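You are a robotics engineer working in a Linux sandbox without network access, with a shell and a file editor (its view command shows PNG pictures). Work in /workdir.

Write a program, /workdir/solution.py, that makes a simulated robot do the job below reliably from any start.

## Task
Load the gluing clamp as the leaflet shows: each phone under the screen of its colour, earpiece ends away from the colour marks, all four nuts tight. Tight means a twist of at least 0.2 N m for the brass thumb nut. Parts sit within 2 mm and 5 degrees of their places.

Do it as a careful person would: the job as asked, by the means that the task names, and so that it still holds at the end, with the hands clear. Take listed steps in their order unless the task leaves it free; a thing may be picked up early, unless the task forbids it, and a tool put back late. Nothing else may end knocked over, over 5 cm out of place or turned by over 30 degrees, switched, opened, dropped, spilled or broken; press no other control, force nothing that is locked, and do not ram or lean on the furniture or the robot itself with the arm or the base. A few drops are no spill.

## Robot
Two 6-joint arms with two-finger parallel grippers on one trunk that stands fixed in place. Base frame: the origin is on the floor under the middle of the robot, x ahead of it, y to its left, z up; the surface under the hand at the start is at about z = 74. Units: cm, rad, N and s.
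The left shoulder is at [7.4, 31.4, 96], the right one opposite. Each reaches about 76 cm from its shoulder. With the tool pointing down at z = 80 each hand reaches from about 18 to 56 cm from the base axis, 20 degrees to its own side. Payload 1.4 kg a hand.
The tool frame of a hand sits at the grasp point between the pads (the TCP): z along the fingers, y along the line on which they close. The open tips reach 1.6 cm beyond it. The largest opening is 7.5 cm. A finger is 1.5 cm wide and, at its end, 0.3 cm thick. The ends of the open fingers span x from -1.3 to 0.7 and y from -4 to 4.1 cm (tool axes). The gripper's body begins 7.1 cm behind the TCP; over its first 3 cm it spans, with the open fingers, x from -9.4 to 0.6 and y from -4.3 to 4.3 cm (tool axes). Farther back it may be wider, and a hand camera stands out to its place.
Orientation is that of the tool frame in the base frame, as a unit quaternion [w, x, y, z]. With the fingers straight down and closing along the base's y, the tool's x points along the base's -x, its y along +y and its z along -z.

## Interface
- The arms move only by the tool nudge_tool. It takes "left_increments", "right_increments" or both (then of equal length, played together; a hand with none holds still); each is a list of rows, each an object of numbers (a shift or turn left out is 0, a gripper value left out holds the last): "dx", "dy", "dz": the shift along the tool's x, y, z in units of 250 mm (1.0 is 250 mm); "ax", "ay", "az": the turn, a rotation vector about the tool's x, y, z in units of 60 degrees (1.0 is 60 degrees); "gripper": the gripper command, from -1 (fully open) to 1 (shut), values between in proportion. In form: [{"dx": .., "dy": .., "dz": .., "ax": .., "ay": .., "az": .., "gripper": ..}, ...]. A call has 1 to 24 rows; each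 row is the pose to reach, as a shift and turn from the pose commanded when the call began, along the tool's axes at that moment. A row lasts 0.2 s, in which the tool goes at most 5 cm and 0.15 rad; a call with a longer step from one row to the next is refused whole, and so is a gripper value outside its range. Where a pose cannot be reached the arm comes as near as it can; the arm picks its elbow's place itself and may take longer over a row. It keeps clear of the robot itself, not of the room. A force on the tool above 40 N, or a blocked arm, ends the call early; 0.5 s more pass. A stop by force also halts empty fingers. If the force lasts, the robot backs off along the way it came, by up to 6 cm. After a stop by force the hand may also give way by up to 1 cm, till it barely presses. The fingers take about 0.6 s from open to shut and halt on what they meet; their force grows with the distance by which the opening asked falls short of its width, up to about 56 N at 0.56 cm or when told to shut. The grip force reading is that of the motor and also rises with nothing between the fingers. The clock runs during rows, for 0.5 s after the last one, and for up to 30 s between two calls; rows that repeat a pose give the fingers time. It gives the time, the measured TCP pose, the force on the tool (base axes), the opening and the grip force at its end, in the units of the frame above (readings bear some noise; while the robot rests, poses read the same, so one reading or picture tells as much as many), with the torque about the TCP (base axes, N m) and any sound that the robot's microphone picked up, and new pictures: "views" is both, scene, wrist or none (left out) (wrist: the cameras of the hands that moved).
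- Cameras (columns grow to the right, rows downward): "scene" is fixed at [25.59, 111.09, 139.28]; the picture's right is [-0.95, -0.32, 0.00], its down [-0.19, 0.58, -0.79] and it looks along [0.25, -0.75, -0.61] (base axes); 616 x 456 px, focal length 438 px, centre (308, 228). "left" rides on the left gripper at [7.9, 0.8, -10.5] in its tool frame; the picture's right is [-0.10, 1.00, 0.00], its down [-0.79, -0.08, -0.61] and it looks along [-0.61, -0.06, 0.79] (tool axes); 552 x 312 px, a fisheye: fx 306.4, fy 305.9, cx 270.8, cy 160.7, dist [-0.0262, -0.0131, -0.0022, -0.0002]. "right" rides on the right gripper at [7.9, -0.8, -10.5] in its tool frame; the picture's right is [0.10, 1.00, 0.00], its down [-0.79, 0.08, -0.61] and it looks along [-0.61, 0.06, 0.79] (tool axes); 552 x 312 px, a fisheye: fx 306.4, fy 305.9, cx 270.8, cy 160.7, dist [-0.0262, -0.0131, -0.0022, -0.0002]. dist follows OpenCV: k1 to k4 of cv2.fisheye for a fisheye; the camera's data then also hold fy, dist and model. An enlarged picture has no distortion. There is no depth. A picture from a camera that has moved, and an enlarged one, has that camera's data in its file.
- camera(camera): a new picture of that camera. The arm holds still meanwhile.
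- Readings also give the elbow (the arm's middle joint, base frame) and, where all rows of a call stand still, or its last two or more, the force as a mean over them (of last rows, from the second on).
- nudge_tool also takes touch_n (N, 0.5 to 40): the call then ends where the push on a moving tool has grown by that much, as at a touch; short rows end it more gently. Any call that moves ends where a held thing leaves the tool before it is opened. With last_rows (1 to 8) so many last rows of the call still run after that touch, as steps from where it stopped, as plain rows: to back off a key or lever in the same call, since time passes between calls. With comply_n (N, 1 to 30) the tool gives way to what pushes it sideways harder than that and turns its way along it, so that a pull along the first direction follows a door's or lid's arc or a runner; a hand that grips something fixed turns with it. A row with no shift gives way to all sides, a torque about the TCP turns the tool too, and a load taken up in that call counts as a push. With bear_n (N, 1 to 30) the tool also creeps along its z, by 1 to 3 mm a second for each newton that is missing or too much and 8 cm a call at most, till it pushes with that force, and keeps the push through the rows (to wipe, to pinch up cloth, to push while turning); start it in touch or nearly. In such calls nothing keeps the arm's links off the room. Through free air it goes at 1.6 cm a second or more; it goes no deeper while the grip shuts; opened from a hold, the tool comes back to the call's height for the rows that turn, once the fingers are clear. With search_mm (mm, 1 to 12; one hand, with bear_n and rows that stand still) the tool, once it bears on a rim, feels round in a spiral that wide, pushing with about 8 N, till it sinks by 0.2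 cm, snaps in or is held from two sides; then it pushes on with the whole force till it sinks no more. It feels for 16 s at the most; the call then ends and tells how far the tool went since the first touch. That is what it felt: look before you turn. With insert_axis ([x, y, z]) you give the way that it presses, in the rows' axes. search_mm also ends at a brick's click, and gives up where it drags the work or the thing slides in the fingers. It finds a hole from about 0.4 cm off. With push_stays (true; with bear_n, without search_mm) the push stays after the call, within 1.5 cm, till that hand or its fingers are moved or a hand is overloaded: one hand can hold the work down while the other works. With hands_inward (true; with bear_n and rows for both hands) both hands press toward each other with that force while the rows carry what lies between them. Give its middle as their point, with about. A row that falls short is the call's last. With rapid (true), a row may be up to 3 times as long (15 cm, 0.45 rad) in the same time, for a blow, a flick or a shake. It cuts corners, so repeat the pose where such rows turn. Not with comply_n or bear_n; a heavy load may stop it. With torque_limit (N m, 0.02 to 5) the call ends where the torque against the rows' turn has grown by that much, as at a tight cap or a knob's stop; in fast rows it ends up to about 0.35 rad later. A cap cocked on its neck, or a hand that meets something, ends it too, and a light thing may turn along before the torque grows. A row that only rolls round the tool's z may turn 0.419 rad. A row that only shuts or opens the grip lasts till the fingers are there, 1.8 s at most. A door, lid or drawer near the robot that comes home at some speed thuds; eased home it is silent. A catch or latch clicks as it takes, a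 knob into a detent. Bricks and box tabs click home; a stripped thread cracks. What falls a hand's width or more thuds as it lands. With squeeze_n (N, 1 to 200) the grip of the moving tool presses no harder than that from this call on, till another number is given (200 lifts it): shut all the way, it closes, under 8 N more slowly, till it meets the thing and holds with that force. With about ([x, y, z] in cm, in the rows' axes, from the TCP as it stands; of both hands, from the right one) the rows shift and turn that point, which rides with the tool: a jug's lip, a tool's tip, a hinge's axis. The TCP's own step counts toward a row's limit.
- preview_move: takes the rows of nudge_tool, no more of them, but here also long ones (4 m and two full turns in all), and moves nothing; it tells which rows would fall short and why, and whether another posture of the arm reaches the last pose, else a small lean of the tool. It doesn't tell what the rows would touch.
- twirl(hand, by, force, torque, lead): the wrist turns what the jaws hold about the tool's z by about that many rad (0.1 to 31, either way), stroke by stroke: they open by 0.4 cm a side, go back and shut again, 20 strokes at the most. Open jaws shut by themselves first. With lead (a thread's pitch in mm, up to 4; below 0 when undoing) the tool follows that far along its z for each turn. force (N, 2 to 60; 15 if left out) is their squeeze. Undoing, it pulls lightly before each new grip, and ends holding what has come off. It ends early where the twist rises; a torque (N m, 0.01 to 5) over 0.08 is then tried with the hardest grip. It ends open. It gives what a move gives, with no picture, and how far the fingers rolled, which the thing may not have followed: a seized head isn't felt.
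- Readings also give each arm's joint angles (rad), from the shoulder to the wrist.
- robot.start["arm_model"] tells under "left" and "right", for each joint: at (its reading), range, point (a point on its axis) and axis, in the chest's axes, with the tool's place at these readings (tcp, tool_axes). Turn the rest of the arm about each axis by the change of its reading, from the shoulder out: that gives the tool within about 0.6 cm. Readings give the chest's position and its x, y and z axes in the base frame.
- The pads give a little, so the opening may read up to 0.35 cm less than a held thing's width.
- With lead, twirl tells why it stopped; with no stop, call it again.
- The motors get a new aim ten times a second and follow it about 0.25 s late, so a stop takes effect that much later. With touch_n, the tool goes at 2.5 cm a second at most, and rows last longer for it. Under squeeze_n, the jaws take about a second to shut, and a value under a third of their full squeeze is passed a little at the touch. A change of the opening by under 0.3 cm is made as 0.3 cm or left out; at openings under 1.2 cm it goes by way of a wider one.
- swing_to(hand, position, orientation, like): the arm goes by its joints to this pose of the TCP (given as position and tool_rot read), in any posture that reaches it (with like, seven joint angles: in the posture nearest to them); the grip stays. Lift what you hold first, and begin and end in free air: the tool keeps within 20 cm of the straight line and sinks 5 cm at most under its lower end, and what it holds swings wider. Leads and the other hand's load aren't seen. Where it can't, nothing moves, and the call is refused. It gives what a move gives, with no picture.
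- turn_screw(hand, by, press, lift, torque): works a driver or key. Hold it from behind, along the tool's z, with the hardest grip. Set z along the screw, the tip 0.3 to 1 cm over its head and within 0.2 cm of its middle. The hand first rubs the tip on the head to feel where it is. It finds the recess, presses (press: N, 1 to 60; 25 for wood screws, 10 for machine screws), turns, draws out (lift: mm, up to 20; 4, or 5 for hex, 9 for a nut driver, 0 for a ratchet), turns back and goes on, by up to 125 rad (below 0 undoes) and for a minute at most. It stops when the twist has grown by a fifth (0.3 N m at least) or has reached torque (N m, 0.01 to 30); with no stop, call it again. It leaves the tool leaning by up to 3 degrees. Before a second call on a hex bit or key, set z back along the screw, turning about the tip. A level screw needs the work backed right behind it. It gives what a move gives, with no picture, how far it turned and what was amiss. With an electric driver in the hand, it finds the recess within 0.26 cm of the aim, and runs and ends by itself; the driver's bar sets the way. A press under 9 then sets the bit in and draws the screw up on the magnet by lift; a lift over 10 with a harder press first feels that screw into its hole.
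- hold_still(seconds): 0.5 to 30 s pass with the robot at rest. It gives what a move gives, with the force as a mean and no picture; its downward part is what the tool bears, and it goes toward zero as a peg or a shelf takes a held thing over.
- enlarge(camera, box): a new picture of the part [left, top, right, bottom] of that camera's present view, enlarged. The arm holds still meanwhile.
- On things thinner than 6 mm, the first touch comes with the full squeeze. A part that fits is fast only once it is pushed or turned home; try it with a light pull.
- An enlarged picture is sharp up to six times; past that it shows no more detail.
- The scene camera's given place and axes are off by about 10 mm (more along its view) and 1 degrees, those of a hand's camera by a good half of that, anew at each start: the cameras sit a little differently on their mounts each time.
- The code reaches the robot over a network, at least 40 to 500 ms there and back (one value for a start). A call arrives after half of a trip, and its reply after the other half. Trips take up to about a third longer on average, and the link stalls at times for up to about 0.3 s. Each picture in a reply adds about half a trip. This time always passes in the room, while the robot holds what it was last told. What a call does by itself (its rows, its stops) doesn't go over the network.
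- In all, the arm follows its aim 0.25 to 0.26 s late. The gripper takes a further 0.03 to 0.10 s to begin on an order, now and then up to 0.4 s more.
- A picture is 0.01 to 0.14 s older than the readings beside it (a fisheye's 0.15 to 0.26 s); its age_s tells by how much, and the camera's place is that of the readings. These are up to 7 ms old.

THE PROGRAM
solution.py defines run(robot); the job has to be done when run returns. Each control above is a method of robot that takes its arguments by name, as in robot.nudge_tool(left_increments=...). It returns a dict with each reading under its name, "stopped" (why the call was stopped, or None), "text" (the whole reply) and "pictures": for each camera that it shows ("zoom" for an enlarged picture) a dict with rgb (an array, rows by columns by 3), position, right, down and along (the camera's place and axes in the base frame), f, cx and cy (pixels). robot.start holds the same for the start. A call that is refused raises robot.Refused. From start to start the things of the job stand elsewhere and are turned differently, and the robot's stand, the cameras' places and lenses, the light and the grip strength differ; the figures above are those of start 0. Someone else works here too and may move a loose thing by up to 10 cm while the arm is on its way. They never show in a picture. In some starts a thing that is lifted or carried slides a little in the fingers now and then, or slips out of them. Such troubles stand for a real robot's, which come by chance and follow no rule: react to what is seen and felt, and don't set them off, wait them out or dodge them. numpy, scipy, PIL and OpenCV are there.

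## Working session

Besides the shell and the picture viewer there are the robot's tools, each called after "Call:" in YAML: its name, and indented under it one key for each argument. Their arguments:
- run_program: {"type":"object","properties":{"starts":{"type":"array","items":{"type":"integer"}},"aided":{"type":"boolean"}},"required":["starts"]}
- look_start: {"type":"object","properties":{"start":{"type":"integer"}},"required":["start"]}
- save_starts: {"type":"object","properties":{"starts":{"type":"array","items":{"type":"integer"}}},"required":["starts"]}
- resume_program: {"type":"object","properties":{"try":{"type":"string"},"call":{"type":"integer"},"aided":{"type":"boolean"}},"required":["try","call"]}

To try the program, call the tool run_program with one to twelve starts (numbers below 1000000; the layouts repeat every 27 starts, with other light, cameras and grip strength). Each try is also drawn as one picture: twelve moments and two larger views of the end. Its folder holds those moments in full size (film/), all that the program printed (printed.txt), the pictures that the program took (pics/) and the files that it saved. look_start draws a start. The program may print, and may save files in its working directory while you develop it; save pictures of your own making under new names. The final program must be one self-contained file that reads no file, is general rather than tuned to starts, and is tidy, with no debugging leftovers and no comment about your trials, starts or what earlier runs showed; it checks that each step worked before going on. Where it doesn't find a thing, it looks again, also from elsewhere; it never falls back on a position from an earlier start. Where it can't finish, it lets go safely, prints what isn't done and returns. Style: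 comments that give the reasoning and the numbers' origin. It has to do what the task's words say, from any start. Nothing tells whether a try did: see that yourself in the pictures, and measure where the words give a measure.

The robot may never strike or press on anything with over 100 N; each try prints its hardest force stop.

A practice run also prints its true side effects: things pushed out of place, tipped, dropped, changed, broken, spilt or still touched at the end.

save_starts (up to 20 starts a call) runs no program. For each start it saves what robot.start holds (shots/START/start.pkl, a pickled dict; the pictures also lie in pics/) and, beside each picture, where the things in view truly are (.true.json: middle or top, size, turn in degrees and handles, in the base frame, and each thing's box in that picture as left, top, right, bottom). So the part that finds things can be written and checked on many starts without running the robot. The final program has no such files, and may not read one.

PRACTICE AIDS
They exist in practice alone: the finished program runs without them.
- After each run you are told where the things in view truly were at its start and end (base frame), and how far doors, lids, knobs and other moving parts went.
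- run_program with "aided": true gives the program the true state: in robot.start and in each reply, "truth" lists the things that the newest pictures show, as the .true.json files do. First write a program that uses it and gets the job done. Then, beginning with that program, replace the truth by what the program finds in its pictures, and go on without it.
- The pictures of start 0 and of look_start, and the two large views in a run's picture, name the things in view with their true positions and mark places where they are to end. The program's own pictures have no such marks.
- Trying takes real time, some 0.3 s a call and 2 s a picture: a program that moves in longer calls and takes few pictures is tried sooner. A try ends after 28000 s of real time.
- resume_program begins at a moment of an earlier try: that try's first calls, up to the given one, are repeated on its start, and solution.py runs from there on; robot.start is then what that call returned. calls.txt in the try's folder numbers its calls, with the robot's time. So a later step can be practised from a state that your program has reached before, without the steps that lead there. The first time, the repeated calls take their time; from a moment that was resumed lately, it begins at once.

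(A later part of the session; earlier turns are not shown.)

```bash
cd /workdir && cat src/80_nuts.py src/90_job.py
```

```text
# ---------------------------------------------------------------- the studs and the nuts

NUT_DOWN = PHONE['gold'].thick + SCREEN['gold'].thick + PAD.thick + PLATEN.thick + BAR.thick + NUT.thick
RUN_DOWN = 29  # rad; at a pitch of 0.125 cm, 0.58 of the 0.75 cm from a stud's first thread to the bar
TIGHT = 0.35  # N m: the 0.2 asked, and room for the error of a twist reckoned from the motors
AJAR = 4.6  # the opening between strokes: 1 cm to either side of a nut


class Clamp(Hands):
    """Works the nuts. The far ones are out of reach of an upright hand, so a tilted one swings round the stud."""

    def __init__(self, robot):
        super().__init__(robot)
        self.home = None  # where the bed stood before it was pulled

    def stroke(self, nut, widest):
        """The hand's tilt, and its headings over the widest clockwise stroke that it can make round the nut."""
        arm, obstacles, ways = self.left, self.obstacles(nut), []
        centre = shift(*apply(self.bed.T, (*nut.seat[:2, 3], NUT_DOWN)))
        yaws = arm.bearing(centre[:3, 3]) + np.arange(12, -13, -1) * 0.125
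        for tilt in STEEP_TILTS:
            costs = np.array([self.pose_cost(arm, centre @ nut_pinch(1.15, yaw, tilt), AJAR, obstacles)
                              for yaw in yaws])
            for i, j in ((i, j) for i in range(25) for j in range(i + 4, min(i + int(widest / 0.125), 24) + 2)):
                cost = costs[i:j].max() + (tilt / 0.45) ** 2 + abs(i + j - 25) / 50 - 4 * np.log(j - i - 1)
                ways.append((cost, tilt, yaws[i:j]))
        cost, tilt, yaws = min(ways, key=cost_of)
        if cost == np.inf:
            raise Trouble('the hand finds no room to turn a nut')
        note('STROKE', nut.seat[:3, 3], cost, tilt / DEG, (yaws[[0, -1]] - arm.bearing(centre[:3, 3])) / DEG)  # dev
        return tilt, yaws

    @staticmethod
    def grasp(nut, tilt, yaw, lower=0.0):
        """The tips reach past the rim, which is 0.9 cm thick, and stay 0.25 over the bar."""
        return shift(*nut.T[:3, 3]) @ nut_pinch(1.15 + lower, yaw, tilt)

    def spot_nut(self, nut):
        if not (self.spot(self.left.look(CLOSE_UP), nut, 1.5) or self.spot(self.left.look(), nut, 3)):
            # One that has a turn or two of thread cannot have come off.
            if nut.turned < 10:
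                self.withdraw(self.left)
                self.lose(nut)
            raise Trouble('a nut is not made out on its stud')

    def straddle(self, nut, tilt, yaw):
        """Lowers the open fingers round a nut."""
        arm, self.attempt = self.left, self.grasp(nut, tilt, yaw)
        self.travel(arm, arm.within_reach(lifted(self.attempt, 3)), opening=AJAR)
        self.spot_nut(nut)
        arm.go(self.grasp(nut, tilt, yaw), speed=1.0)

    def seize(self, nut, tilt, yaw):
        """Shuts the fingers once a picture shows the nut's rim between the pads."""
        arm = self.left
        for attempt in range(7):
            if attempt:
                arm.hop(arm.joints_for(self.grasp(nut, tilt, yaw)))
            self.spot_nut(nut)
            miss, ease = gap(self.grasp(nut, tilt, yaw), arm.T), 0.03 * attempt
            note('  seize', miss[:3])  # dev
            if norm(miss[:2]) < 0.45 + ease and -0.3 < miss[2] < 0.3 + ease:
                arm.grip(0)
                if self.holds(arm, NUT):
                    return
                arm.grip(AJAR)
        raise Trouble('the fingers miss a nut')

    def swing(self, nut, tilt, yaws, lower=0.0):
        """Swings the hand round a nut; returns the twist against a clockwise turn, the joints' friction included."""
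        arm = self.left
        aims, _ = arm.lead([arm.solve(self.grasp(nut, tilt, yaw, lower)) for yaw in yaws])
        with suppress(Short):
            arm.play(aims + aims[-1:] * 2)
        return arm.reply['left_moment'][2]

    def run_down(self, nut):
        """Screws a nut on to just over the bar: one end pressed alone would lever the other up elevenfold."""
        arm, (tilt, yaws) = self.left, self.stroke(nut, 3.0)
        self.straddle(nut, tilt, yaws[0])
        while True:
            self.seize(nut, tilt, yaws[0])
            # Aimed a little low, the hand sets the threads into each other and follows them.
            twist = self.swing(nut, tilt, yaws[1:], 0.1)
            nut.turned += yaws[0] - yaws[-1]
            note('RUN', nut.turned, twist, nut.T[2, 3] - self.bed.T[2, 3], gap(self.grasp(nut, tilt, yaws[-1]), arm.T)[:3], arm.opening)  # dev
            arm.grip(AJAR)
            if nut.turned > RUN_DOWN - 1 or twist > 0.25:
                return self.withdraw(arm, 3)
            self.swing(nut, tilt, yaws[-2::-1])

    def draw_up(self, nut):
        """Makes one stroke in short steps. Returns the angle at which the nut is tight, infinite if it is not."""
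        arm, (tilt, yaws) = self.left, self.stroke(nut, 2.5)
        self.straddle(nut, tilt, yaws[0])
        # A step with open fingers shows what the joints' own friction adds to the reading.
        friction, yaw, twist = self.swing(nut, tilt, yaws[1:2]), yaws[1], 0.0
        self.seize(nut, tilt, yaw)
        log = []  # dev
        while yaw > yaws[-1] and twist < TIGHT:
            # Once the bar bears, the twist grows by up to 3 N m a rad; only a free nut gets longer steps.
            yaw = max(yaws[-1], yaw - (0.22 if twist < 0.12 and yaws[1] - yaw > 0.25 else 0.11))
            twist = self.swing(nut, tilt, [yaw], 0.05) - np.clip(friction, 0.03, 0.15)
            log.append('%.0f:%.2f' % ((yaws[1] - yaw) / DEG, twist))  # dev
        nut.turned += yaws[1] - yaw
        note('DRAW', nut.seat[:2, 3], nut.turned, friction, *log, gap(self.grasp(nut, tilt, yaw), arm.T)[:3], arm.opening)  # dev
        arm.grip(AJAR)
        self.withdraw(arm, 3)
        return yaws[1] - yaw if twist >= TIGHT else np.inf

    def tighten(self):
        """Draws the nuts up in turn, crosswise. Each eases the others, so in the end all must hold in one round."""
        nuts = [t for t in self.things if t.shape is NUT]
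        nuts.sort(key=lambda t: (t.seat[0, 3] * t.seat[1, 3] > 0, t.seat[0, 3]), reverse=True)
        for nut in nuts:
            if nut.turned < RUN_DOWN - 1:
                self.run_down(nut)
                ckpt(self, 'run down')  # dev
        due = nuts
        for _ in range(25):
            angles = [self.draw_up(nut) for nut in due]
            # The fingers may turn by 0.4 rad before they bear on the knurl.
            if due is nuts and max(angles) < 0.6:
                return
            due = [nut for nut, angle in zip(due, angles) if angle == np.inf] or nuts
        raise Trouble('the nuts do not get tight')

    def pull(self, stud, length):
        """Pinches a stud's tip, given in the bed's frame, and pulls it toward the colour marks."""
        arm, obstacles, way = self.left, self.obstacles(), -length * unit(self.home[:3, 0] * (1, 1, 0))

        def at(hold):
            return shift(*apply(self.bed.T, stud)) @ hold
        holds = [(tilt, nut_pinch(1.25, arm.bearing(apply(self.bed.T, stud)) + aside, tilt))
                 for tilt in STEEP_TILTS for aside in (0, -0.35, 0.35)]
        cost, hold = min((((tilt / 0.6) ** 2 + self.pose_cost(arm, at(hold), AJAR, obstacles), hold)
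                          for tilt, hold in holds), key=cost_of)
        if cost == np.inf:
            raise Trouble('the hand finds no room to pull the bed')
        self.attempt = at(hold)
        self.travel(arm, arm.within_reach(lifted(at(hold), 3)), opening=AJAR)
        for _ in range(2):
            if not (self.spot_bed(arm.look(CLOSE_UP)) or self.spot_bed(arm.look())):
                raise Trouble('the bed is not made out')
            arm.hop(arm.joints_for(at(hold)))
        arm.grip(0)
        note('PULL', stud, length, 180 - slope(hold) / DEG, gap(at(hold), arm.T)[:3], arm.opening)  # dev
        if arm.opening < 0.25:
            raise Trouble('the fingers missed a stud')
        arm.drag(way)
        # The bed turns about the stud at its other end, more or less.
        other = shift(stud[0], -stud[1])
        self.move_bed(self.bed.T @ other @ turn(z=length / (2 * stud[1])) @ inv(other))
        arm.grip(AJAR)
        self.withdraw(arm, 3)

    def draw_bed(self):
        """Walks the bed 3.8 cm nearer, of the 5 allowed, and turns it by 8 degrees toward the arm.

        Pulled at one end, it slides under half the force.
        """
        studs = np.array([(-STUD_U, side * STUD_V, STUD_TOP) for side in (1, -1)])
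        for _ in range(7):
            # It is always measured from the same place, so that the arm's errors drop out.
            view = self.view_of(apply(self.bed.T if self.home is None else self.home, (-4, 0, 2)), 24, 0)
            if not any(map(self.spot_bed, self.tour(*view))):
                raise Trouble('the bed is not made out')
            self.home = self.bed.T if self.home is None else self.home
            lags = (5.7, 1.9) + (apply(inv(self.home) @ self.bed.T, studs) - studs)[:, 0]
            note('LAGS', lags, gap(self.home, self.bed.T) * [1, 1, 1, 57, 57, 57])  # dev
            if lags.mean() < 0.45:
                return
            self.pull(studs[lags.argmax()], min(lags.max() + 0.5, 2 * lags.mean(), 4))


# ---------------------------------------------------------------- the job

def leaflet():
    """The leaflet's steps: for each, the parts with their seats in the bed's frame."""
    steps, w = [], 0.0
    for shapes in (PHONE, SCREEN, dict.fromkeys(COLOURS, PAD), dict.fromkeys(COLOURS, PLATEN)):
        w += shapes['gold'].thick
        steps.append([(shapes[colour], shift(0, NEST_V[colour], w)) for colour in COLOURS])
    steps.append([(BAR, flat(side * STUD_U, 0, w + BAR.thick, np.pi / 2)) for side in (-1, 1)])
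    # A nut drops 0.8 cm over a stud's tip before the threads meet.
    steps.append([(NUT, shift(su * STUD_U, sv * STUD_V, STUD_TOP + NUT.thick - 0.8)) for su, sv in CORNERS[::-1]])
    return steps


STEPS = leaflet()
SEATS = [seat for step in STEPS for seat in step]


class Job(Clamp):
    """Decides what to do next from where the things are, so that a mishap is mended like any other state."""

    drawn = False  # whether the bed has been pulled nearer

    def seated(self, shape, seat):
        return next((t for t in self.things
                     if t.shape is shape and t.seat is not None and norm((t.seat - seat)[:2, 3]) < 1), None)

    def next_step(self):
        """The number of the first step that is not done, and its free seats."""
        for number, step in enumerate(STEPS):
            free = [(shape, seat) for shape, seat in step if not self.seated(shape, seat)]
            if free:
                return number, free
        return len(STEPS), []

    def stray(self):
        """The topmost of the things that lie on the bed but not in their place."""
        return max((t for t in self.things if t.seat is None and self.bed.covers(t.T[:3, 3])),
                   key=lambda t: t.T[2, 3], default=None)

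    def seat_for(self, thing, seats):
        return min((seat for shape, seat in seats if shape is thing.shape),
                   key=lambda seat: norm((self.bed.T @ seat - thing.T)[:2, 3]))

    def landing(self, shape, seat):
        """Where the hand has to bring a part: bars and nuts to the studs' tips."""
        return self.bed.T @ (lifted(seat, STUD_TOP + shape.thick - seat[2, 3]) if shape in (BAR, NUT) else seat)

    def clear(self, thing, T, margin):
        """Whether the thing would have that much room all round if it lay at T."""
        points = self.obstacles(thing).points
        return not Thing(thing.shape, T).covers(points[points[:, 2] > T[2, 3] - thing.shape.thick + 0.3], margin).any()

    def free_spots(self, thing):
        """Poses, in groups by preference, to lay a thing down for a new hold: on a bare stand or on the mat."""
        shape = thing.shape
        yaws = np.arange(0, shape.period or 0.1, np.pi / 6)
        if shape not in (BAR, NUT):
            yield [lifted(stand.T, shape.thick) @ turn(z=yaw) for stand in self.stands
                   for yaw in yaws if abs(np.sin(yaw)) < 0.6]
        # Before the bed, beside it, farther out, and last in any gap of the mat.
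        for us, vs in (((-13.5,), (0, 9, -9)), ((-14, -8, -3, 1), (20, -20)), ((-14, -8, -3), (25, -25, 31, -31)),
                       (range(-21, 0, 3), range(-36, 37, 3))):
            yield [self.bed.T @ flat(u, v, shape.thick - BED.thick, yaw) for u in us for v in vs for yaw in yaws]

    def relay(self, thing, seat):
        """The cheapest (cost, arm, hold, spot) to a spot from which the left arm can finish, or None."""
        best, goal = (np.inf,), self.landing(thing.shape, seat)
        arms = [arm for arm in self.arms if self.best_hold(arm, thing, thing.T, thing.T)]
        least = self.best_hold(self.left, thing, None, goal) if arms else None
        for group, spots in enumerate(self.free_spots(thing) if least else ()):
            for spot in spots:
                onward = self.clear(thing, spot, 1.5) and self.best_hold(self.left, thing, spot, goal)
                for arm in arms if onward and onward[0] < best[0] else ():
                    way = self.best_hold(arm, thing, thing.T, spot)
                    if way and way[0] + onward[0] < best[0]:
                        best = way[0] + onward[0], arm, *way[1:]
            if best[0] < least[0] + (4 if group < 3 else 8):
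                break
        return best if best[0] < np.inf else None

    def rake(self, thing):
        """The best (arm, way, end) to push a thing toward where it can be pinched with ease, or None."""
        arm, obstacles = self.nearer(thing.T[:3, 3]), self.obstacles(thing)
        start = flat(*thing.T[:3, 3], heading(thing.T))

        def tool(point, tilt, roll):
            point = apply(start, point - (0, 0, thing.shape.thick - 0.2))
            return pose(point) @ tool_axes(arm.bearing(point), tilt) @ turn(z=roll) @ shift(*-TIP)

        def awkwardness(T):
            # Where there is no hold yet, the nearer the wrist of a tilted one comes, the better.
            wrists = [apply(T @ pinch(0, -3, yaw, TILTS[-1]), -arm.chain.hand) for yaw in (0, np.pi)]
            beyond = norm((wrists - arm.chain.base)[:, :2]).min() - 53
            hold = self.best_hold(arm, thing, T, T) if beyond < 1 else None
            return min(hold[0], 12) if hold else 14 + max(beyond, 0)
        now, best = awkwardness(start), (np.inf, None)
        for points, poses in shoves(thing.shape):
            # Rolled by a quarter turn, the hand can tilt more and reach 5 cm farther.
            _, sideways, _ = (inv(tool(points[0], 0, 0)) @ start)[:3, :3] @ (points[1] - points[0])
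            rolled = [(tilt * DEG, np.copysign(np.pi / 2, sideways)) for tilt in (43, 49, 55)]
            for tilt, roll in [(tilt, 0) for tilt in STEEP_TILTS[2:-1]] + rolled:
                way = [tool(point, tilt, roll) for point in points]
                costs = [self.pose_cost(arm, T, 0, obstacles) for T in way]
                if max(costs[:5]) < 1.5:
                    break
            # A push that is no pull toward the arm may go wrong and take the thing out of reach for good.
            risk = 3 * (1 - unit((way[-1] - way[0])[:2, 3]) @ unit((arm.chain.base - way[0][:3, 3])[:2]))
            for n in range(1, len(way)):
                end = start @ poses[n]
                if max(costs[:n + 1]) == np.inf or not self.clear(thing, end, min(0.8, 0.3 * n - 0.9)):
                    break
                if n % 2 and n > 1:
                    cost = awkwardness(end) + 0.1 * n + 0.2 * max(costs[:n + 1])
                    if cost < now and cost + risk < best[0]:
                        best = cost + risk, (arm, [inv(start) @ T for T in way[:n + 1]], poses[n])
        return best[1]

    def place(self, thing, seat, hold, end):
        note('PLAN', thing.shape.name, thing.T[:3, 3], 'to', seat[:3, 3], 'hold', hold[:3, 3], 180 - slope(hold) / DEG, 'roll', slope(end) / DEG)  # dev
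        end = inv(self.bed.T) @ end
        # A close look may show that a thing on the bed is in its place after all.
        if self.approach(self.left, thing, hold) and not (
                self.bed.covers(thing.T[:3, 3]) and self.check(self.left.look(CLOSE_UP), thing, seat)):
            self.take(self.left, thing, hold)
            self.put(self.left, thing, end, seat)

    def move(self, thing, arm, hold, spot):
        note('RELAY', arm.side, thing.shape.name, thing.T[:3, 3], 'to', spot[:3, 3], heading(spot) / DEG, 'hold', hold[:3, 3], 180 - slope(hold) / DEG)  # dev
        if self.approach(arm, thing, hold):
            self.take(arm, thing, hold)
            self.set_down(arm, thing, spot)

    def shove(self, thing, arm, way, end):
        note('RAKE', arm.side, thing.shape.name, thing.T[:3, 3], heading(thing.T) / DEG, 'by', gap(thing.T, thing.T @ end) * [1, 1, 1, 57, 57, 57], 'from', apply(way[0], TIP), len(way) - 1, 180 - slope(way[0]) / DEG)  # dev
        planned = thing.T
        self.look_at(thing)
        if norm(gap(planned, thing.T) * (1, 1, 0, 0, 0, 6)) < 1.2:
            self.push(arm, thing, way, end)
            self.look_at(thing)
            if norm((thing.T - planned)[:2, 3]) < 0.25 * norm(end[:2, 3]):
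                raise Trouble(f'the {thing.shape.name} does not slide')

    def keep_bed(self, known):
        """The bed's pose from the postures in which it is loaded serves better than one from aside, if they agree."""
        self.move_bed(known if norm((self.bed.T - known)[:3, 3]) < 1.2 and slope(known) < 0.06 else self.bed.T)

    def fell_home(self, seat):
        """Whether a bar that is lost or astray lies in this seat after all, where it may be out of reach."""
        things, known, stray, bar = self.things, self.bed.T, self.stray(), Thing(BAR, self.bed.T @ seat)
        self.things, bar.seat = [t for t in things if t is not stray or t.shape is not BAR] + [bar], seat
        pictures = self.tour(*self.view_of(apply(known, (-1, 0, 2)), 22, self.random.uniform(-20, 20)))
        seen = pictures and self.spot_bed(pictures[0]) and pictures[0].sight(BAR, bar.T, 0.3, LEVEL)
        found = seen and seen.share > 0.65 and seen.colour > 0.3 and norm((seen.T - bar.T)[:2, 3]) < 0.4
        note('FELL HOME', found, seen and (seen.share, seen.colour))  # dev
        self.things = self.things if found else things
        self.keep_bed(known)
        return found

    def next_things(self, free):
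        """The things to deal with next, each with its seat, nearest first."""
        wanted = [t for t in self.things if t.seat is None and any(t.shape is shape for shape, _ in free)]
        # What lies loose on the bed is in the way, and goes first.
        stray = self.stray()
        if stray:
            return [(stray, self.seat_for(stray, free if stray in wanted else SEATS))]
        return [(t, next(seat for shape, seat in free if shape is t.shape))
                for t in sorted(wanted, key=lambda t: norm((t.T - self.bed.T)[:2, 3]))]

    def advance(self, free):
        """Brings one thing to its seat, or else nearer to it."""
        shapes, pairs = [shape for shape, _ in free], self.next_things(free)
        if BAR in shapes and (self.stray() or self.missing([BAR])) and any(self.fell_home(seat) for _, seat in free):
            return
        for thing, _ in pairs:
            if thing.shape is NUT and slope(thing.T) > 1.2:
                return self.topple(thing)
        if shapes == [BAR] and not self.drawn and not self.stray():
            # The last bar's place may be so far off that the hand would have to roll it by over 8 degrees.
            way = self.best_hold(self.left, Thing(BAR, None), None, self.landing(*free[0]))
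            note('far bar', way and way[0], way and slope(way[2]) / DEG)  # dev
            if not way or slope(way[2]) > 8.5 * DEG:
                self.draw_bed()
                self.drawn = True
                return
        ways = [(self.best_hold(self.left, t, t.T, self.landing(t.shape, seat)), t, seat)
                for t, seat in pairs if t.shape in shapes]
        # The bar that lies nearer to the bed goes first, to leave room for such a pull.
        direct = min(((way[0] + 2 * rank * (t.shape is BAR), t, seat, *way[1:])
                      for rank, (way, t, seat) in enumerate(ways) if way), key=cost_of, default=(np.inf,))
        note('direct cost', direct[0])  # dev
        # An awkward hold is riskier than a second pick.
        for thing, seat in pairs if direct[0] > 2.5 else ():
            way = self.relay(thing, seat)
            if way and way[0] < direct[0] - 1:
                return self.move(thing, *way[1:])
        if direct[0] < np.inf:
            return self.place(*direct[1:])
        if self.missing(shapes):
            self.search(shapes)
            if self.missing(shapes):
                raise Trouble(f'a {shapes[0].kind} is not found')
            return
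        for thing, seat in pairs:
            if not thing.followed:
                # From afar it may have been seen wrongly.
                thing.followed = True
                return self.lose(thing)
            way = not self.bed.covers(thing.T[:3, 3]) and self.rake(thing)
            if way:
                return self.shove(thing, *way)
            thing.followed = False
        raise Trouble(f'no hold is found for the {pairs[0][0].shape.name}')

    def take(self, arm, thing, hold):
        """Picks a thing up; a screen leaves its stand behind as an obstacle."""
        self.pick(arm, thing, hold)
        stand = Thing(STAND, lifted(self.load[2], -thing.shape.thick))
        if (thing.shape.kind == 'screen' and abs(self.load[2][2, 3] - self.level - thing.shape.top) < 0.4
                and not any(stand.overlaps(other) for other in self.stands)):
            self.stands.append(stand)

    def recover(self):
        """Frees the hands: what is still held goes back to where it lay, what has fallen is looked for."""
        if self.load:
            arm, thing, place = self.load
            try:
                if self.holds(arm, thing.shape):
                    self.withdraw(arm, 2)
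                    if thing.shape is NUT:
                        place = min(self.endings(arm, NUT, place, inv(thing.held)), key=cost_of, default=(0, place))[1]
                    self.set_down(arm, thing, place)
            except Trouble as trouble:
                print('While laying it back:', trouble)
        for arm in self.arms:
            with suppress(Trouble):
                if arm.T[2, 3] < self.level + 11:
                    arm.grip(min(arm.opening + 1.2, 7.5))
                    self.withdraw(arm, self.level + 12 - arm.T[2, 3])
        if self.load:
            thing, self.load = self.load[1], None
            self.lose(thing)

    def out_of_place(self, things, yaw):
        """Those of the things that a view of the bed from that many degrees aside does not show in their seats."""
        # A bar leaves so little of a platen's edges in view that its place is good only to 0.3 cm.
        least, play = (0.25, 0.45) if any(t.shape is BAR and t.seat is not None for t in self.things) else (0.4, 0.25)
        known, off = self.bed.T, []
        for picture in self.tour(*self.view_of(apply(known, (-1, 0, 2)), 22, yaw)):
            for thing in things if self.spot_bed(picture) else ():
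                seen = picture.sight(thing.shape, thing.T, 0.3, LEVEL, self.over(thing))
                miss = gap(thing.T, seen.T)
                note('INSPECT', thing.shape.name, seen.share, seen.colour, seen.cover, seen.count, miss * [1, 1, 1, 57, 57, 57])  # dev
                shown(picture, thing.shape, seen)  # dev
                if seen.cover > 0.35 and (seen.share < least or norm(miss[:2]) > play or abs(miss[5]) > 0.05):
                    off.append(thing)
        self.keep_bed(known)
        return off

    def inspect(self):
        """Looks over the stacks' tops. What three views show out of place loses its seat, and gets a close look."""
        off = [thing for thing in self.things if thing.seat is not None and thing.shape not in (BAR, NUT)
               and not any(t.covers(thing.T[:3, 3], 1) and (t.T - thing.T)[2, 3] > 0.1 for t in self.things)]
        for yaw in (0, 25, -20):
            off = off and self.out_of_place(off, yaw)
        for thing in self.things:
            # Bars and nuts have to come off before anything under them.
            if thing in off or off and thing.shape in (BAR, NUT):
                thing.seat = None

    def work(self):
        """Goes on till every part is in its seat and the nuts are tight."""
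        furthest, doubt, failures = 0, False, 0
        for _ in range(140):
            number, free = self.next_step()
            ckpt(self, number)  # dev
            if number == STOP: return  # dev
            if number > furthest:
                furthest, doubt, failures, self.failed = number, True, 0, []
            try:
                self.attempt = None
                if doubt and not self.stray() and not any(thing.turned for thing in self.things):
                    doubt = False
                    self.inspect()
                elif free:
                    self.advance(free)
                else:
                    return self.tighten()
            except Trouble as trouble:
                failures, doubt = failures + 1, True
                note('TROUBLE', trouble)  # dev
                if failures > MOST: raise  # dev
                if failures > 15:
                    raise
                print('Trying again:', trouble)
                self.failed += [self.attempt] * (self.attempt is not None)
                self.recover()
        raise Trouble('the work does not get on')

    def leave(self):
        """Lets go of everything and takes the hands away."""
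        with suppress(Trouble):
            self.recover()
        for arm in self.arms:
            with suppress(Trouble):
                self.park(arm)


def run(robot):
    job = Job(robot)
    try:
        job.survey()
        job.work()
        print('The clamp is loaded and all four nuts are tight.')
    except Trouble as trouble:
        left = [shape.name for shape, seat in SEATS if not job.seated(shape, seat)]
        print(f'Not done: {trouble}. Not in place: {", ".join(left) or "nothing"}; the nuts are not all tight.')
    finally:
        job.leave()
```

```bash
cd /workdir && cat src/50_arm.py
```

```text
class Trouble(Exception):
    """A step did not work out."""


class Short(Trouble):
    """The arm did not quite get to a row's pose."""


def tool_axes(yaw, tilt=0.0, lean=0.0):
    """Fingers down, the camera looking along `yaw`; `tilt` swings the tips that way, `lean` to its left."""
    return turn(z=yaw) @ turn(y=-tilt) @ turn(x=lean) @ turn(y=np.pi)


class Arm:
    """Commands an arm in joint space, since its friction and its errors are those of the joints."""

    # Measured friction, in degrees of command: a joint rests within BAND of BIAS, trails by that much
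    # as it slides, and begins to move under a pulse of one row of KICK. All are corrected in use.
    BIAS = np.array([0, -0.2, -0.5, 0, 0, 0]) * DEG
    BAND = np.array([0.4, 1.55, 1.1, 0.7, 0.7, 0.8]) * DEG
    KICK = np.array([1.2, 3.2, 1.6, 1.2, 1.25, 1.3]) * DEG
    # The joints' turns in a hop: they raise the tool by 2.5 cm, and cancel each other sideways.
    HOP = np.array([1.2, -2.0, -2.0, 2.6, 2.6, 2.4]) * DEG
    SHOULDER = np.eye(6)[1]
    STIFFNESS = np.repeat((8000, 600), 3)  # N cm a rad, from the forces read as the command leads a blocked arm

    def __init__(self, robot, side):
        self.robot, self.side, self.chain = robot, side, Chain(robot.start, side)
        self.bias, self.band, self.kick = self.BIAS, self.BAND, np.array([self.KICK] * 2)
        self.errors, self.aim, self.mat = np.zeros(15), None, None
        self.take(robot.start)
        # The mount as the robot takes it to be, and as measured against the fingers.
        self.mount = self.given_mount = inv(self.T) @ camera_pose(robot.start['pictures'][side])

    def take(self, reply):
        """The readings of the angles are good to 0.0006 rad; those of the position, to 0.01 cm, refine them."""
        self.reply, self.opening = reply, reply[self.side + '_opening']
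        q, (w, x, y, z) = self.chain.angles(reply[self.side + '_joint angles']), reply[self.side + '_tool_rot']
        read = pose(reply[self.side + '_position'], Rotation.from_quat((x, y, z, w)).as_matrix())
        weights = np.repeat((0.0006 / 0.01, 1), 3)
        J, miss = self.chain.jacobian(q) * weights[:, None], gap(self.chain.forward(q), read) * weights
        self.q = q + np.linalg.solve(J.T @ J + np.eye(6), J.T @ miss)

    # The readings' errors: an offset at each joint, sag at the three pitch joints that grows with
    # the hand's distance from them, and a small turn and shift of the hand.
    def bend(self, q, errors):
        out = self.chain.pivots(q).imag
        return errors[:6] + np.r_[0, errors[6:9] * (out[3] - out[:3]) / 30, 0, 0]

    def true(self, q, errors=None):
        errors = self.errors if errors is None else errors
        return self.chain.forward(q + self.bend(q, errors)) @ pose(errors[12:], rot(errors[9:12]))

    def solve(self, T):
        q = self.chain.inverse(T @ inv(pose(self.errors[12:], rot(self.errors[9:12]))))
        return q - self.bend(q - self.errors[:6], self.errors)

    @property
    def T(self):
        return self.true(self.q)

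    def slack(self, q, bend=0.3):
        """How far the joints are from their ends, less room to command past the friction, in rad.

        The elbow keeps a bend; 0.3 rad of it costs only 0.6 cm of reach.
        """
        straight = -np.angle(self.chain.links[1] / self.chain.links[0])
        return min((q - self.chain.low).min() - 0.04, (self.chain.high - q).min() - 0.04, q[2] - straight - bend)

    def headroom(self, T, opening=7.5):
        """How far the hand is from where the robot's own body stops it or blocks its view.

        As preview_move shows, balls on the fingers, camera and wrist keep off the trunk's beam and the arm's column.
        """
        read = self.chain.forward(self.solve(T))
        fingers = [(x, side * (opening / 2 + y), z, radius) for side in (-1, 1)
                   for x, y, z, radius in ((-7.5, 0.45, -5.4, 3.8), (-1, 0.95, -3.2, 3.3))]
        balls = np.array([(8.2, 0, -11.7, 3.6), (*-self.chain.hand, 5.8)] + fingers)
        centres, tip = apply(read, balls[:, :3]), apply(read, TIP)
        beam = norm(np.maximum(np.abs(centres) - (14.8, 42, 83.9), 0))
        column = norm((centres - self.chain.base)[:, :2]) - 7
        # Where the line of sight to the fingertips passes the beam's top.
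        x, y, _ = tip + (centres[0] - tip) * ramp(85, tip[2], max(centres[0, 2], tip[2] + 0.1))
        return min((np.minimum(beam, column) - balls[:, 3]).min() - 0.6, max(x - 18.5, abs(y) - 46))

    def reaches(self, T, bend=0.3):
        return self.slack(self.solve(T), bend) > 0 and self.headroom(T) > 0

    def within_reach(self, T, bend=0.3):
        """The pose, shifted toward the arm's base or away from it as far as it has to be."""
        inward = unit((self.chain.base - T[:3, 3]) * (1, 1, 0))
        shifted = (shift(*d * inward) @ T for d in sorted(np.arange(-10, 30, 0.5), key=abs))
        return next((near for near in shifted if self.reaches(near, bend)), T)

    def polar(self, azimuth, radius, z, yaw=0, tilt=0):
        """A pose about the arm's base; angles are in degrees, toward the robot's middle."""
        inward = -np.sign(self.chain.base[1]) * DEG
        return (pose(self.chain.base) @ turn(z=inward * azimuth) @ shift(radius, 0, z)
                @ tool_axes(inward * yaw, tilt * DEG))

    def bearing(self, point):
        x, y = (point - self.chain.base)[:2]
        return np.arctan2(y, x)

    def view(self, point, distance, yaw, tilt=0.0):
        """A pose that shows the point in the free part of the picture, 0.2 rad above the fingertips."""
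        return pose(point) @ tool_axes(yaw, tilt) @ pose(-apply(self.mount, distance * unit(np.array([0, -0.2, 1]))))

    def sync(self):
        """Rows count from the commanded pose, which is unknown after a stop; this sets it anew."""
        T = self.chain.forward(self.q)
        self.aim, (x, y, z, w) = self.q, Rotation.from_matrix(T[:3, :3]).as_quat()
        with suppress(self.robot.Refused):
            self.take(self.robot.swing_to(hand=self.side, position=T[:3, 3].tolist(), orientation=[w, x, y, z]))

    def row(self, aim):
        step = inv(self.chain.forward(self.aim)) @ self.chain.forward(aim)
        values = np.r_[step[:3, 3] / 25, rotvec(step[:3, :3]) / (60 * DEG)].tolist()
        return dict(zip(('dx', 'dy', 'dz', 'ax', 'ay', 'az'), values))

    def play(self, aims, opening=None, **options):
        """One row for each set of joint angles, or more where a step would be too long."""
        if self.aim is None:
            self.sync()
        steps = [self.aim]
        for aim in np.clip(aims, self.chain.low + 0.005, self.chain.high - 0.005):
            d = gap(self.chain.forward(steps[-1]), self.chain.forward(aim))
            steps += list(np.linspace(steps[-1], aim, int(max(norm(d[:3]) / 4.5, norm(d[3:]) / 0.14)) + 2)[1:])
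        jaws = {} if opening is None else {'gripper': float(np.clip(1 - opening / 3.75, -1, 1))}
        for first in range(1, len(steps), 24):
            part = steps[first:first + 24]
            rows = [{**self.row(aim), **jaws} for aim in part]
            try:
                self.take(self.robot.nudge_tool(**{self.side + '_increments': rows}, **options))
            except self.robot.Refused as refusal:
                self.aim = None
                raise Trouble(f'the {self.side} arm refused a move: {refusal}')
            fault = self.reply['stopped'] or [text for key, text in self.reply.items() if 'out of reach' in key]
            self.aim = None if fault else part[-1]
            if fault:
                raise (Trouble if self.reply['stopped'] else Short)(f'the {self.side} arm stopped: {fault}')

    def path(self, a, b, speed):
        """Rows from a to b: the TCP goes straight, eased at both ends, and turns as the joints would."""
        A, B = self.true(a), self.true(b)
        swing = np.abs(b - a)
        n = int(1.5 * max(norm(B[:3, 3] - A[:3, 3]) / speed, norm(swing[[0, 4, 5]]) / 0.14,
                          abs((b - a)[1:4].sum()) / 0.14)) + 2
        rows = []
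        for t in (1 - np.cos(np.pi * np.arange(1, n) / n)) / 2:
            T = self.true(a + t * (b - a))
            q = self.solve(pose(A[:3, 3] + t * (B - A)[:3, 3], T[:3, :3]))
            rows.append(q if self.slack(q) > -0.1 else a + t * (b - a))
        return rows + [b]

    def friction(self, q):
        """The shoulder's grows with its load, and so with the reach; BAND holds at 42 cm."""
        radius = norm((self.chain.forward(q)[:3, 3] - self.chain.base)[:2])
        return self.band * (1, max(radius, 30) / 42, 1, 1, 1, 1)

    def learn(self, miss, sense, gain):
        """Corrects by what turns in these senses fell short. Loads change often, the friction hardly."""
        miss = gain * np.abs(sense) * miss.clip(-0.8 * DEG, 0.8 * DEG)
        self.bias = np.clip(self.bias + miss, self.BIAS - DEG, self.BIAS + DEG)
        self.band = np.clip(self.band + 0.25 * sense * miss, 0.6 * self.BAND, 1.6 * self.BAND)

    @property
    def rest(self):
        """The command under which no joint creeps, and the arm neither presses nor springs when a load goes."""
        return self.q + self.bias

    def lead(self, rows):
        """Adds the friction to each joint in the sense in which it last turned; also gives the last senses."""
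        aims, mark, sense = [], self.q, np.zeros(6)
        for q in rows:
            turned = np.abs(q - mark) > 0.1 * DEG
            sense, mark = np.where(turned, np.sign(q - mark), sense), np.where(turned, q, mark)
            aims.append(q + self.bias + sense * self.friction(q))
        return aims, sense

    def strain(self, q, force):
        """How far the command has to lead the joints for the fingertips to exert the force."""
        lever = self.chain.axes(q) @ TIP
        return self.chain.jacobian(q).T @ np.r_[force, np.cross(lever, force)] / self.STIFFNESS

    def joints_for(self, goal):
        q = self.solve(goal)
        if self.slack(q) < -0.12:
            raise Trouble(f'the {self.side} arm does not reach {goal[:3, 3].round(1)}')
        return q

    def rows_through(self, goals, speed):
        rows = [self.q]
        for goal in goals:
            rows += self.path(rows[-1], self.joints_for(goal), speed)
        return rows[1:]

    def follow(self, rows, **options):
        """Runs through the joint angles and comes to rest."""
        track = np.array([self.q, *rows])
        aims, sense = self.lead(rows)
        self.play(aims + aims[-1:] * 2, **options)
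        # Only a joint that ends on a long turn in one sense shows how it trails.
        self.learn(track[-1] - self.q, sense * (sense * (track[-1] - track[-4:][0]) > 2 * DEG), 0.25)

    def go(self, *goals, speed=4.0, **options):
        """Moves through the poses at up to `speed` cm a row."""
        rows = self.rows_through(goals, speed)
        try:
            self.follow(rows, **options)
        except Short:
            # A row on the way that fell short of the robot's own body does no harm if the goal is reached.
            self.follow(self.rows_through(goals[-1:], speed), **options)
        note('go', self.side, rows[-1], 'miss', (self.q - rows[-1]) / DEG, gap(goals[-1], self.T)[:3])  # dev

    def hop(self, q):
        """Rises, first by the shoulder alone so as to drag nothing, and comes down onto the joint angles.

        Every joint ends on a turn in a known sense, which repeats to about 0.07 cm.
        """
        away, friction = np.sign(self.HOP), self.friction(q)
        # Near the robot's own body, the top of the hop may be cut short.
        with suppress(Short):
            self.play([self.rest - self.SHOULDER * (friction + 2 * DEG)] * 2
                      + [q + self.bias - away * friction + share * (self.HOP + 2 * away * friction)
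                         for share in (1, 1, 1, 0.83, 0.67, 0.5, 0.33, 0.17, 0, 0, 0)])
        self.learn(q - self.q, -away, 0.5)
        note('hop', (self.q - q) / DEG, gap(self.true(q), self.T)[:3], self.bias / DEG, self.band / DEG)  # dev

    def pulse(self, turns):
        """Turns joints by less than their friction: a pulse moves one by about half its excess."""
        before, sense = self.q, np.sign(turns)
        which = (sense > 0).astype(int), range(6)
        self.play([self.rest + sense * self.kick[which] + turns / 0.55, self.rest, self.rest])
        short = sense * (turns - (self.q - before))
        stuck = sense * (self.q - before) < 0.04 * DEG
        self.kick[which] += np.where(stuck & (sense != 0), 0.12 * DEG, np.clip(0.6 * short, -0.15 * DEG, 0.1 * DEG))
        self.kick = self.kick.clip(0.6 * self.KICK, 1.5 * self.KICK)
        note('pulse', turns / DEG, (self.q - before) / DEG)  # dev

    def turns_to(self, held, goal):
        """Turns of the shoulder and the wrist that give a frame on the tool the goal's place and heading."""
        T, joints, turns = self.T @ held, [1, 3, 4, 5], np.zeros(6)
        J = np.array([gap(T, self.true(self.q + d) @ held) for d in 1e-4 * np.eye(6)[joints]]).T / 1e-4
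        turns[joints] = np.linalg.solve(J[[0, 1, 2, 5]], gap(T, goal)[[0, 1, 2, 5]])
        return turns

    def line_up(self, held, goal, height, within):
        """Sets the arm so that the shoulder alone will lower a frame on the tool onto the goal.

        Hops bring it near, and pulses of the wrist `within` so many cm. Tells whether it had to move.
        """
        over, hops, moves = self.joints_for(goal @ inv(held)) - self.shoulder_turn(height), 0, 0
        while moves < 8:
            turns = self.turns_to(held, goal)
            askew = norm(gap(goal, self.true(self.q + turns) @ held)[3:]) > 0.025 or abs(turns[3:]).max() > 2 * DEG
            # The levers, in cm, by which the wrist's joints move the ends of a part.
            turns *= np.abs(turns) * (0, 0, 0, 30, 24, 12) > within
            if hops < 3 and (askew or not -0.45 < (self.T @ held - goal)[2, 3] - height < 0.7):
                hops += 1
                self.hop(over)
            elif turns.any():
                self.pulse(turns.clip(-3 * DEG, 3 * DEG))
            else:
                break
            moves += 1
        return moves > 0

    def shoulder_turn(self, depth):
        return self.SHOULDER * 0.01 * depth / (self.T - self.true(self.q + 0.01 * self.SHOULDER))[2, 3]

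    def lower(self, depth):
        """Sinks by the shoulder alone, a little past the depth: the soft arm then presses with 1 to 3 N."""
        # From rest, the shoulder needs 0.8 degrees more than its friction to set off.
        push = self.SHOULDER * (np.maximum(self.shoulder_turn(depth) + 0.3 * DEG, 0.9 * DEG) + self.friction(self.q))
        before = self.T  # dev
        self.play(self.rest + np.outer((0.5, 0.7, 0.85, 1, 1, 1), push))
        note('lower', depth, push[1] / DEG, gap(before, self.T), self.reply[self.side + '_ft_force'])  # dev

    def lower_further(self, depth):
        """While its command still leads, the shoulder follows in steps as small as 0.3 degrees."""
        self.play([self.aim + self.shoulder_turn(depth)] * 2)

    def wiggle(self, size):
        """Works the tool that many cm to and fro in a star, under the standing push, so that a hole finds its stud.

        The swivel and the wrist's pitch do it, on levers of about 48 and 22 cm: they have little friction.
        """
        middle, joints, aims = self.aim, np.eye(6)[[0, 3]], []
        for way, share in (((1, 0), 1), ((0, 1), 1), ((1, 1), 0.8), ((1, -1), 0.8), ((1, 1), 0.2)):
            swing = way * (self.band[[0, 3]] + share * size / np.array([48, 22])) @ joints
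            aims += [middle + swing] * 2 + [middle - swing] * 2
        before = self.T  # dev
        # At full stretch a swing may fall short.
        with suppress(Short):
            self.play(aims + [middle] * 2)
        note('wiggle', size, gap(before, self.T) * [1, 1, 1, 57, 57, 57])  # dev

    def drag(self, way):
        """Pulls a heavy thing along. The arm is soft, so each joint is commanded ahead by all that it has lagged."""
        start, lead, length = self.T, np.zeros(6), norm(way)
        for _ in range(30):
            done = (self.T - start)[:3, 3] @ unit(way)
            if done > length - 0.25 or np.abs(lead).max() > 0.45:
                break
            q = self.solve(shift(*unit(way) * min(done + 0.8, length)) @ start)
            with suppress(Short):
                self.play([q + self.bias + lead] * 3)
            lead += 0.9 * (q - self.q)
            note('drag', done, lead / DEG, gap(start, self.T) * [1, 1, 1, 57, 57, 57], self.reply[self.side + '_ft_force'])  # dev
        with suppress(Short):
            self.play([self.rest + share * lead for share in (0.6, 0.3, 0, 0)])

    def relax(self):
        self.play([self.rest])

    def grip(self, opening, squeeze=200):
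        # An arm that is held back by what it grips counts as falling short.
        with suppress(Short):
            self.play([self.rest if self.aim is None else self.aim], opening, squeeze_n=squeeze)

    def look(self, box=None):
        if box is None:
            reply, name = self.robot.camera(camera=self.side), self.side
        else:
            reply, name = self.robot.enlarge(camera=self.side, box=[int(v) for v in box]), 'zoom'
        picture = Picture(reply['pictures'][name])
        picture.arm, picture.q, picture.opening = self, self.q, self.opening
        picture.n = LOG and LOG.n  # dev
        return self.locate(picture)

    def settle_in(self, pictures):
        """Takes the white balance from the mat, and the camera's place from the fingers in its view."""
        self.mat, fingers = mat_colour(pictures), make_fingers(self.opening)
        for picture in pictures:
            picture.T, picture.hand = self.given_mount, []
        # The camera's given place is off by about 0.6 cm along each axis; the search covers four times that.
        trust, shifts = (0.5, 0.5, 0.008, 0.008), prism(grid(-2.2, 2.2, -2.2, 2.2, 0.55), -0.9, 0.9)
        found = max((fit(pictures, fingers, pose(p), 0.4, trust) for p in shifts), key=lambda s: s.share)
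        found = max((found, fit(pictures, fingers, pose(found.T[:3, 3]), 0.2, trust)), key=lambda s: s.share)
        note('fingers', self.side, found.share, gap(np.eye(4), found.T))  # dev
        if found.share > 0.5:
            self.mount = inv(found.T) @ self.given_mount

    def locate(self, picture):
        """Gives a picture its camera's pose by the errors as now known."""
        T = self.true(picture.q)
        picture.T, picture.mat = T @ self.mount, self.mat
        picture.hand = [(body, T) for body in finger_bodies(picture.opening)]
        return picture
```

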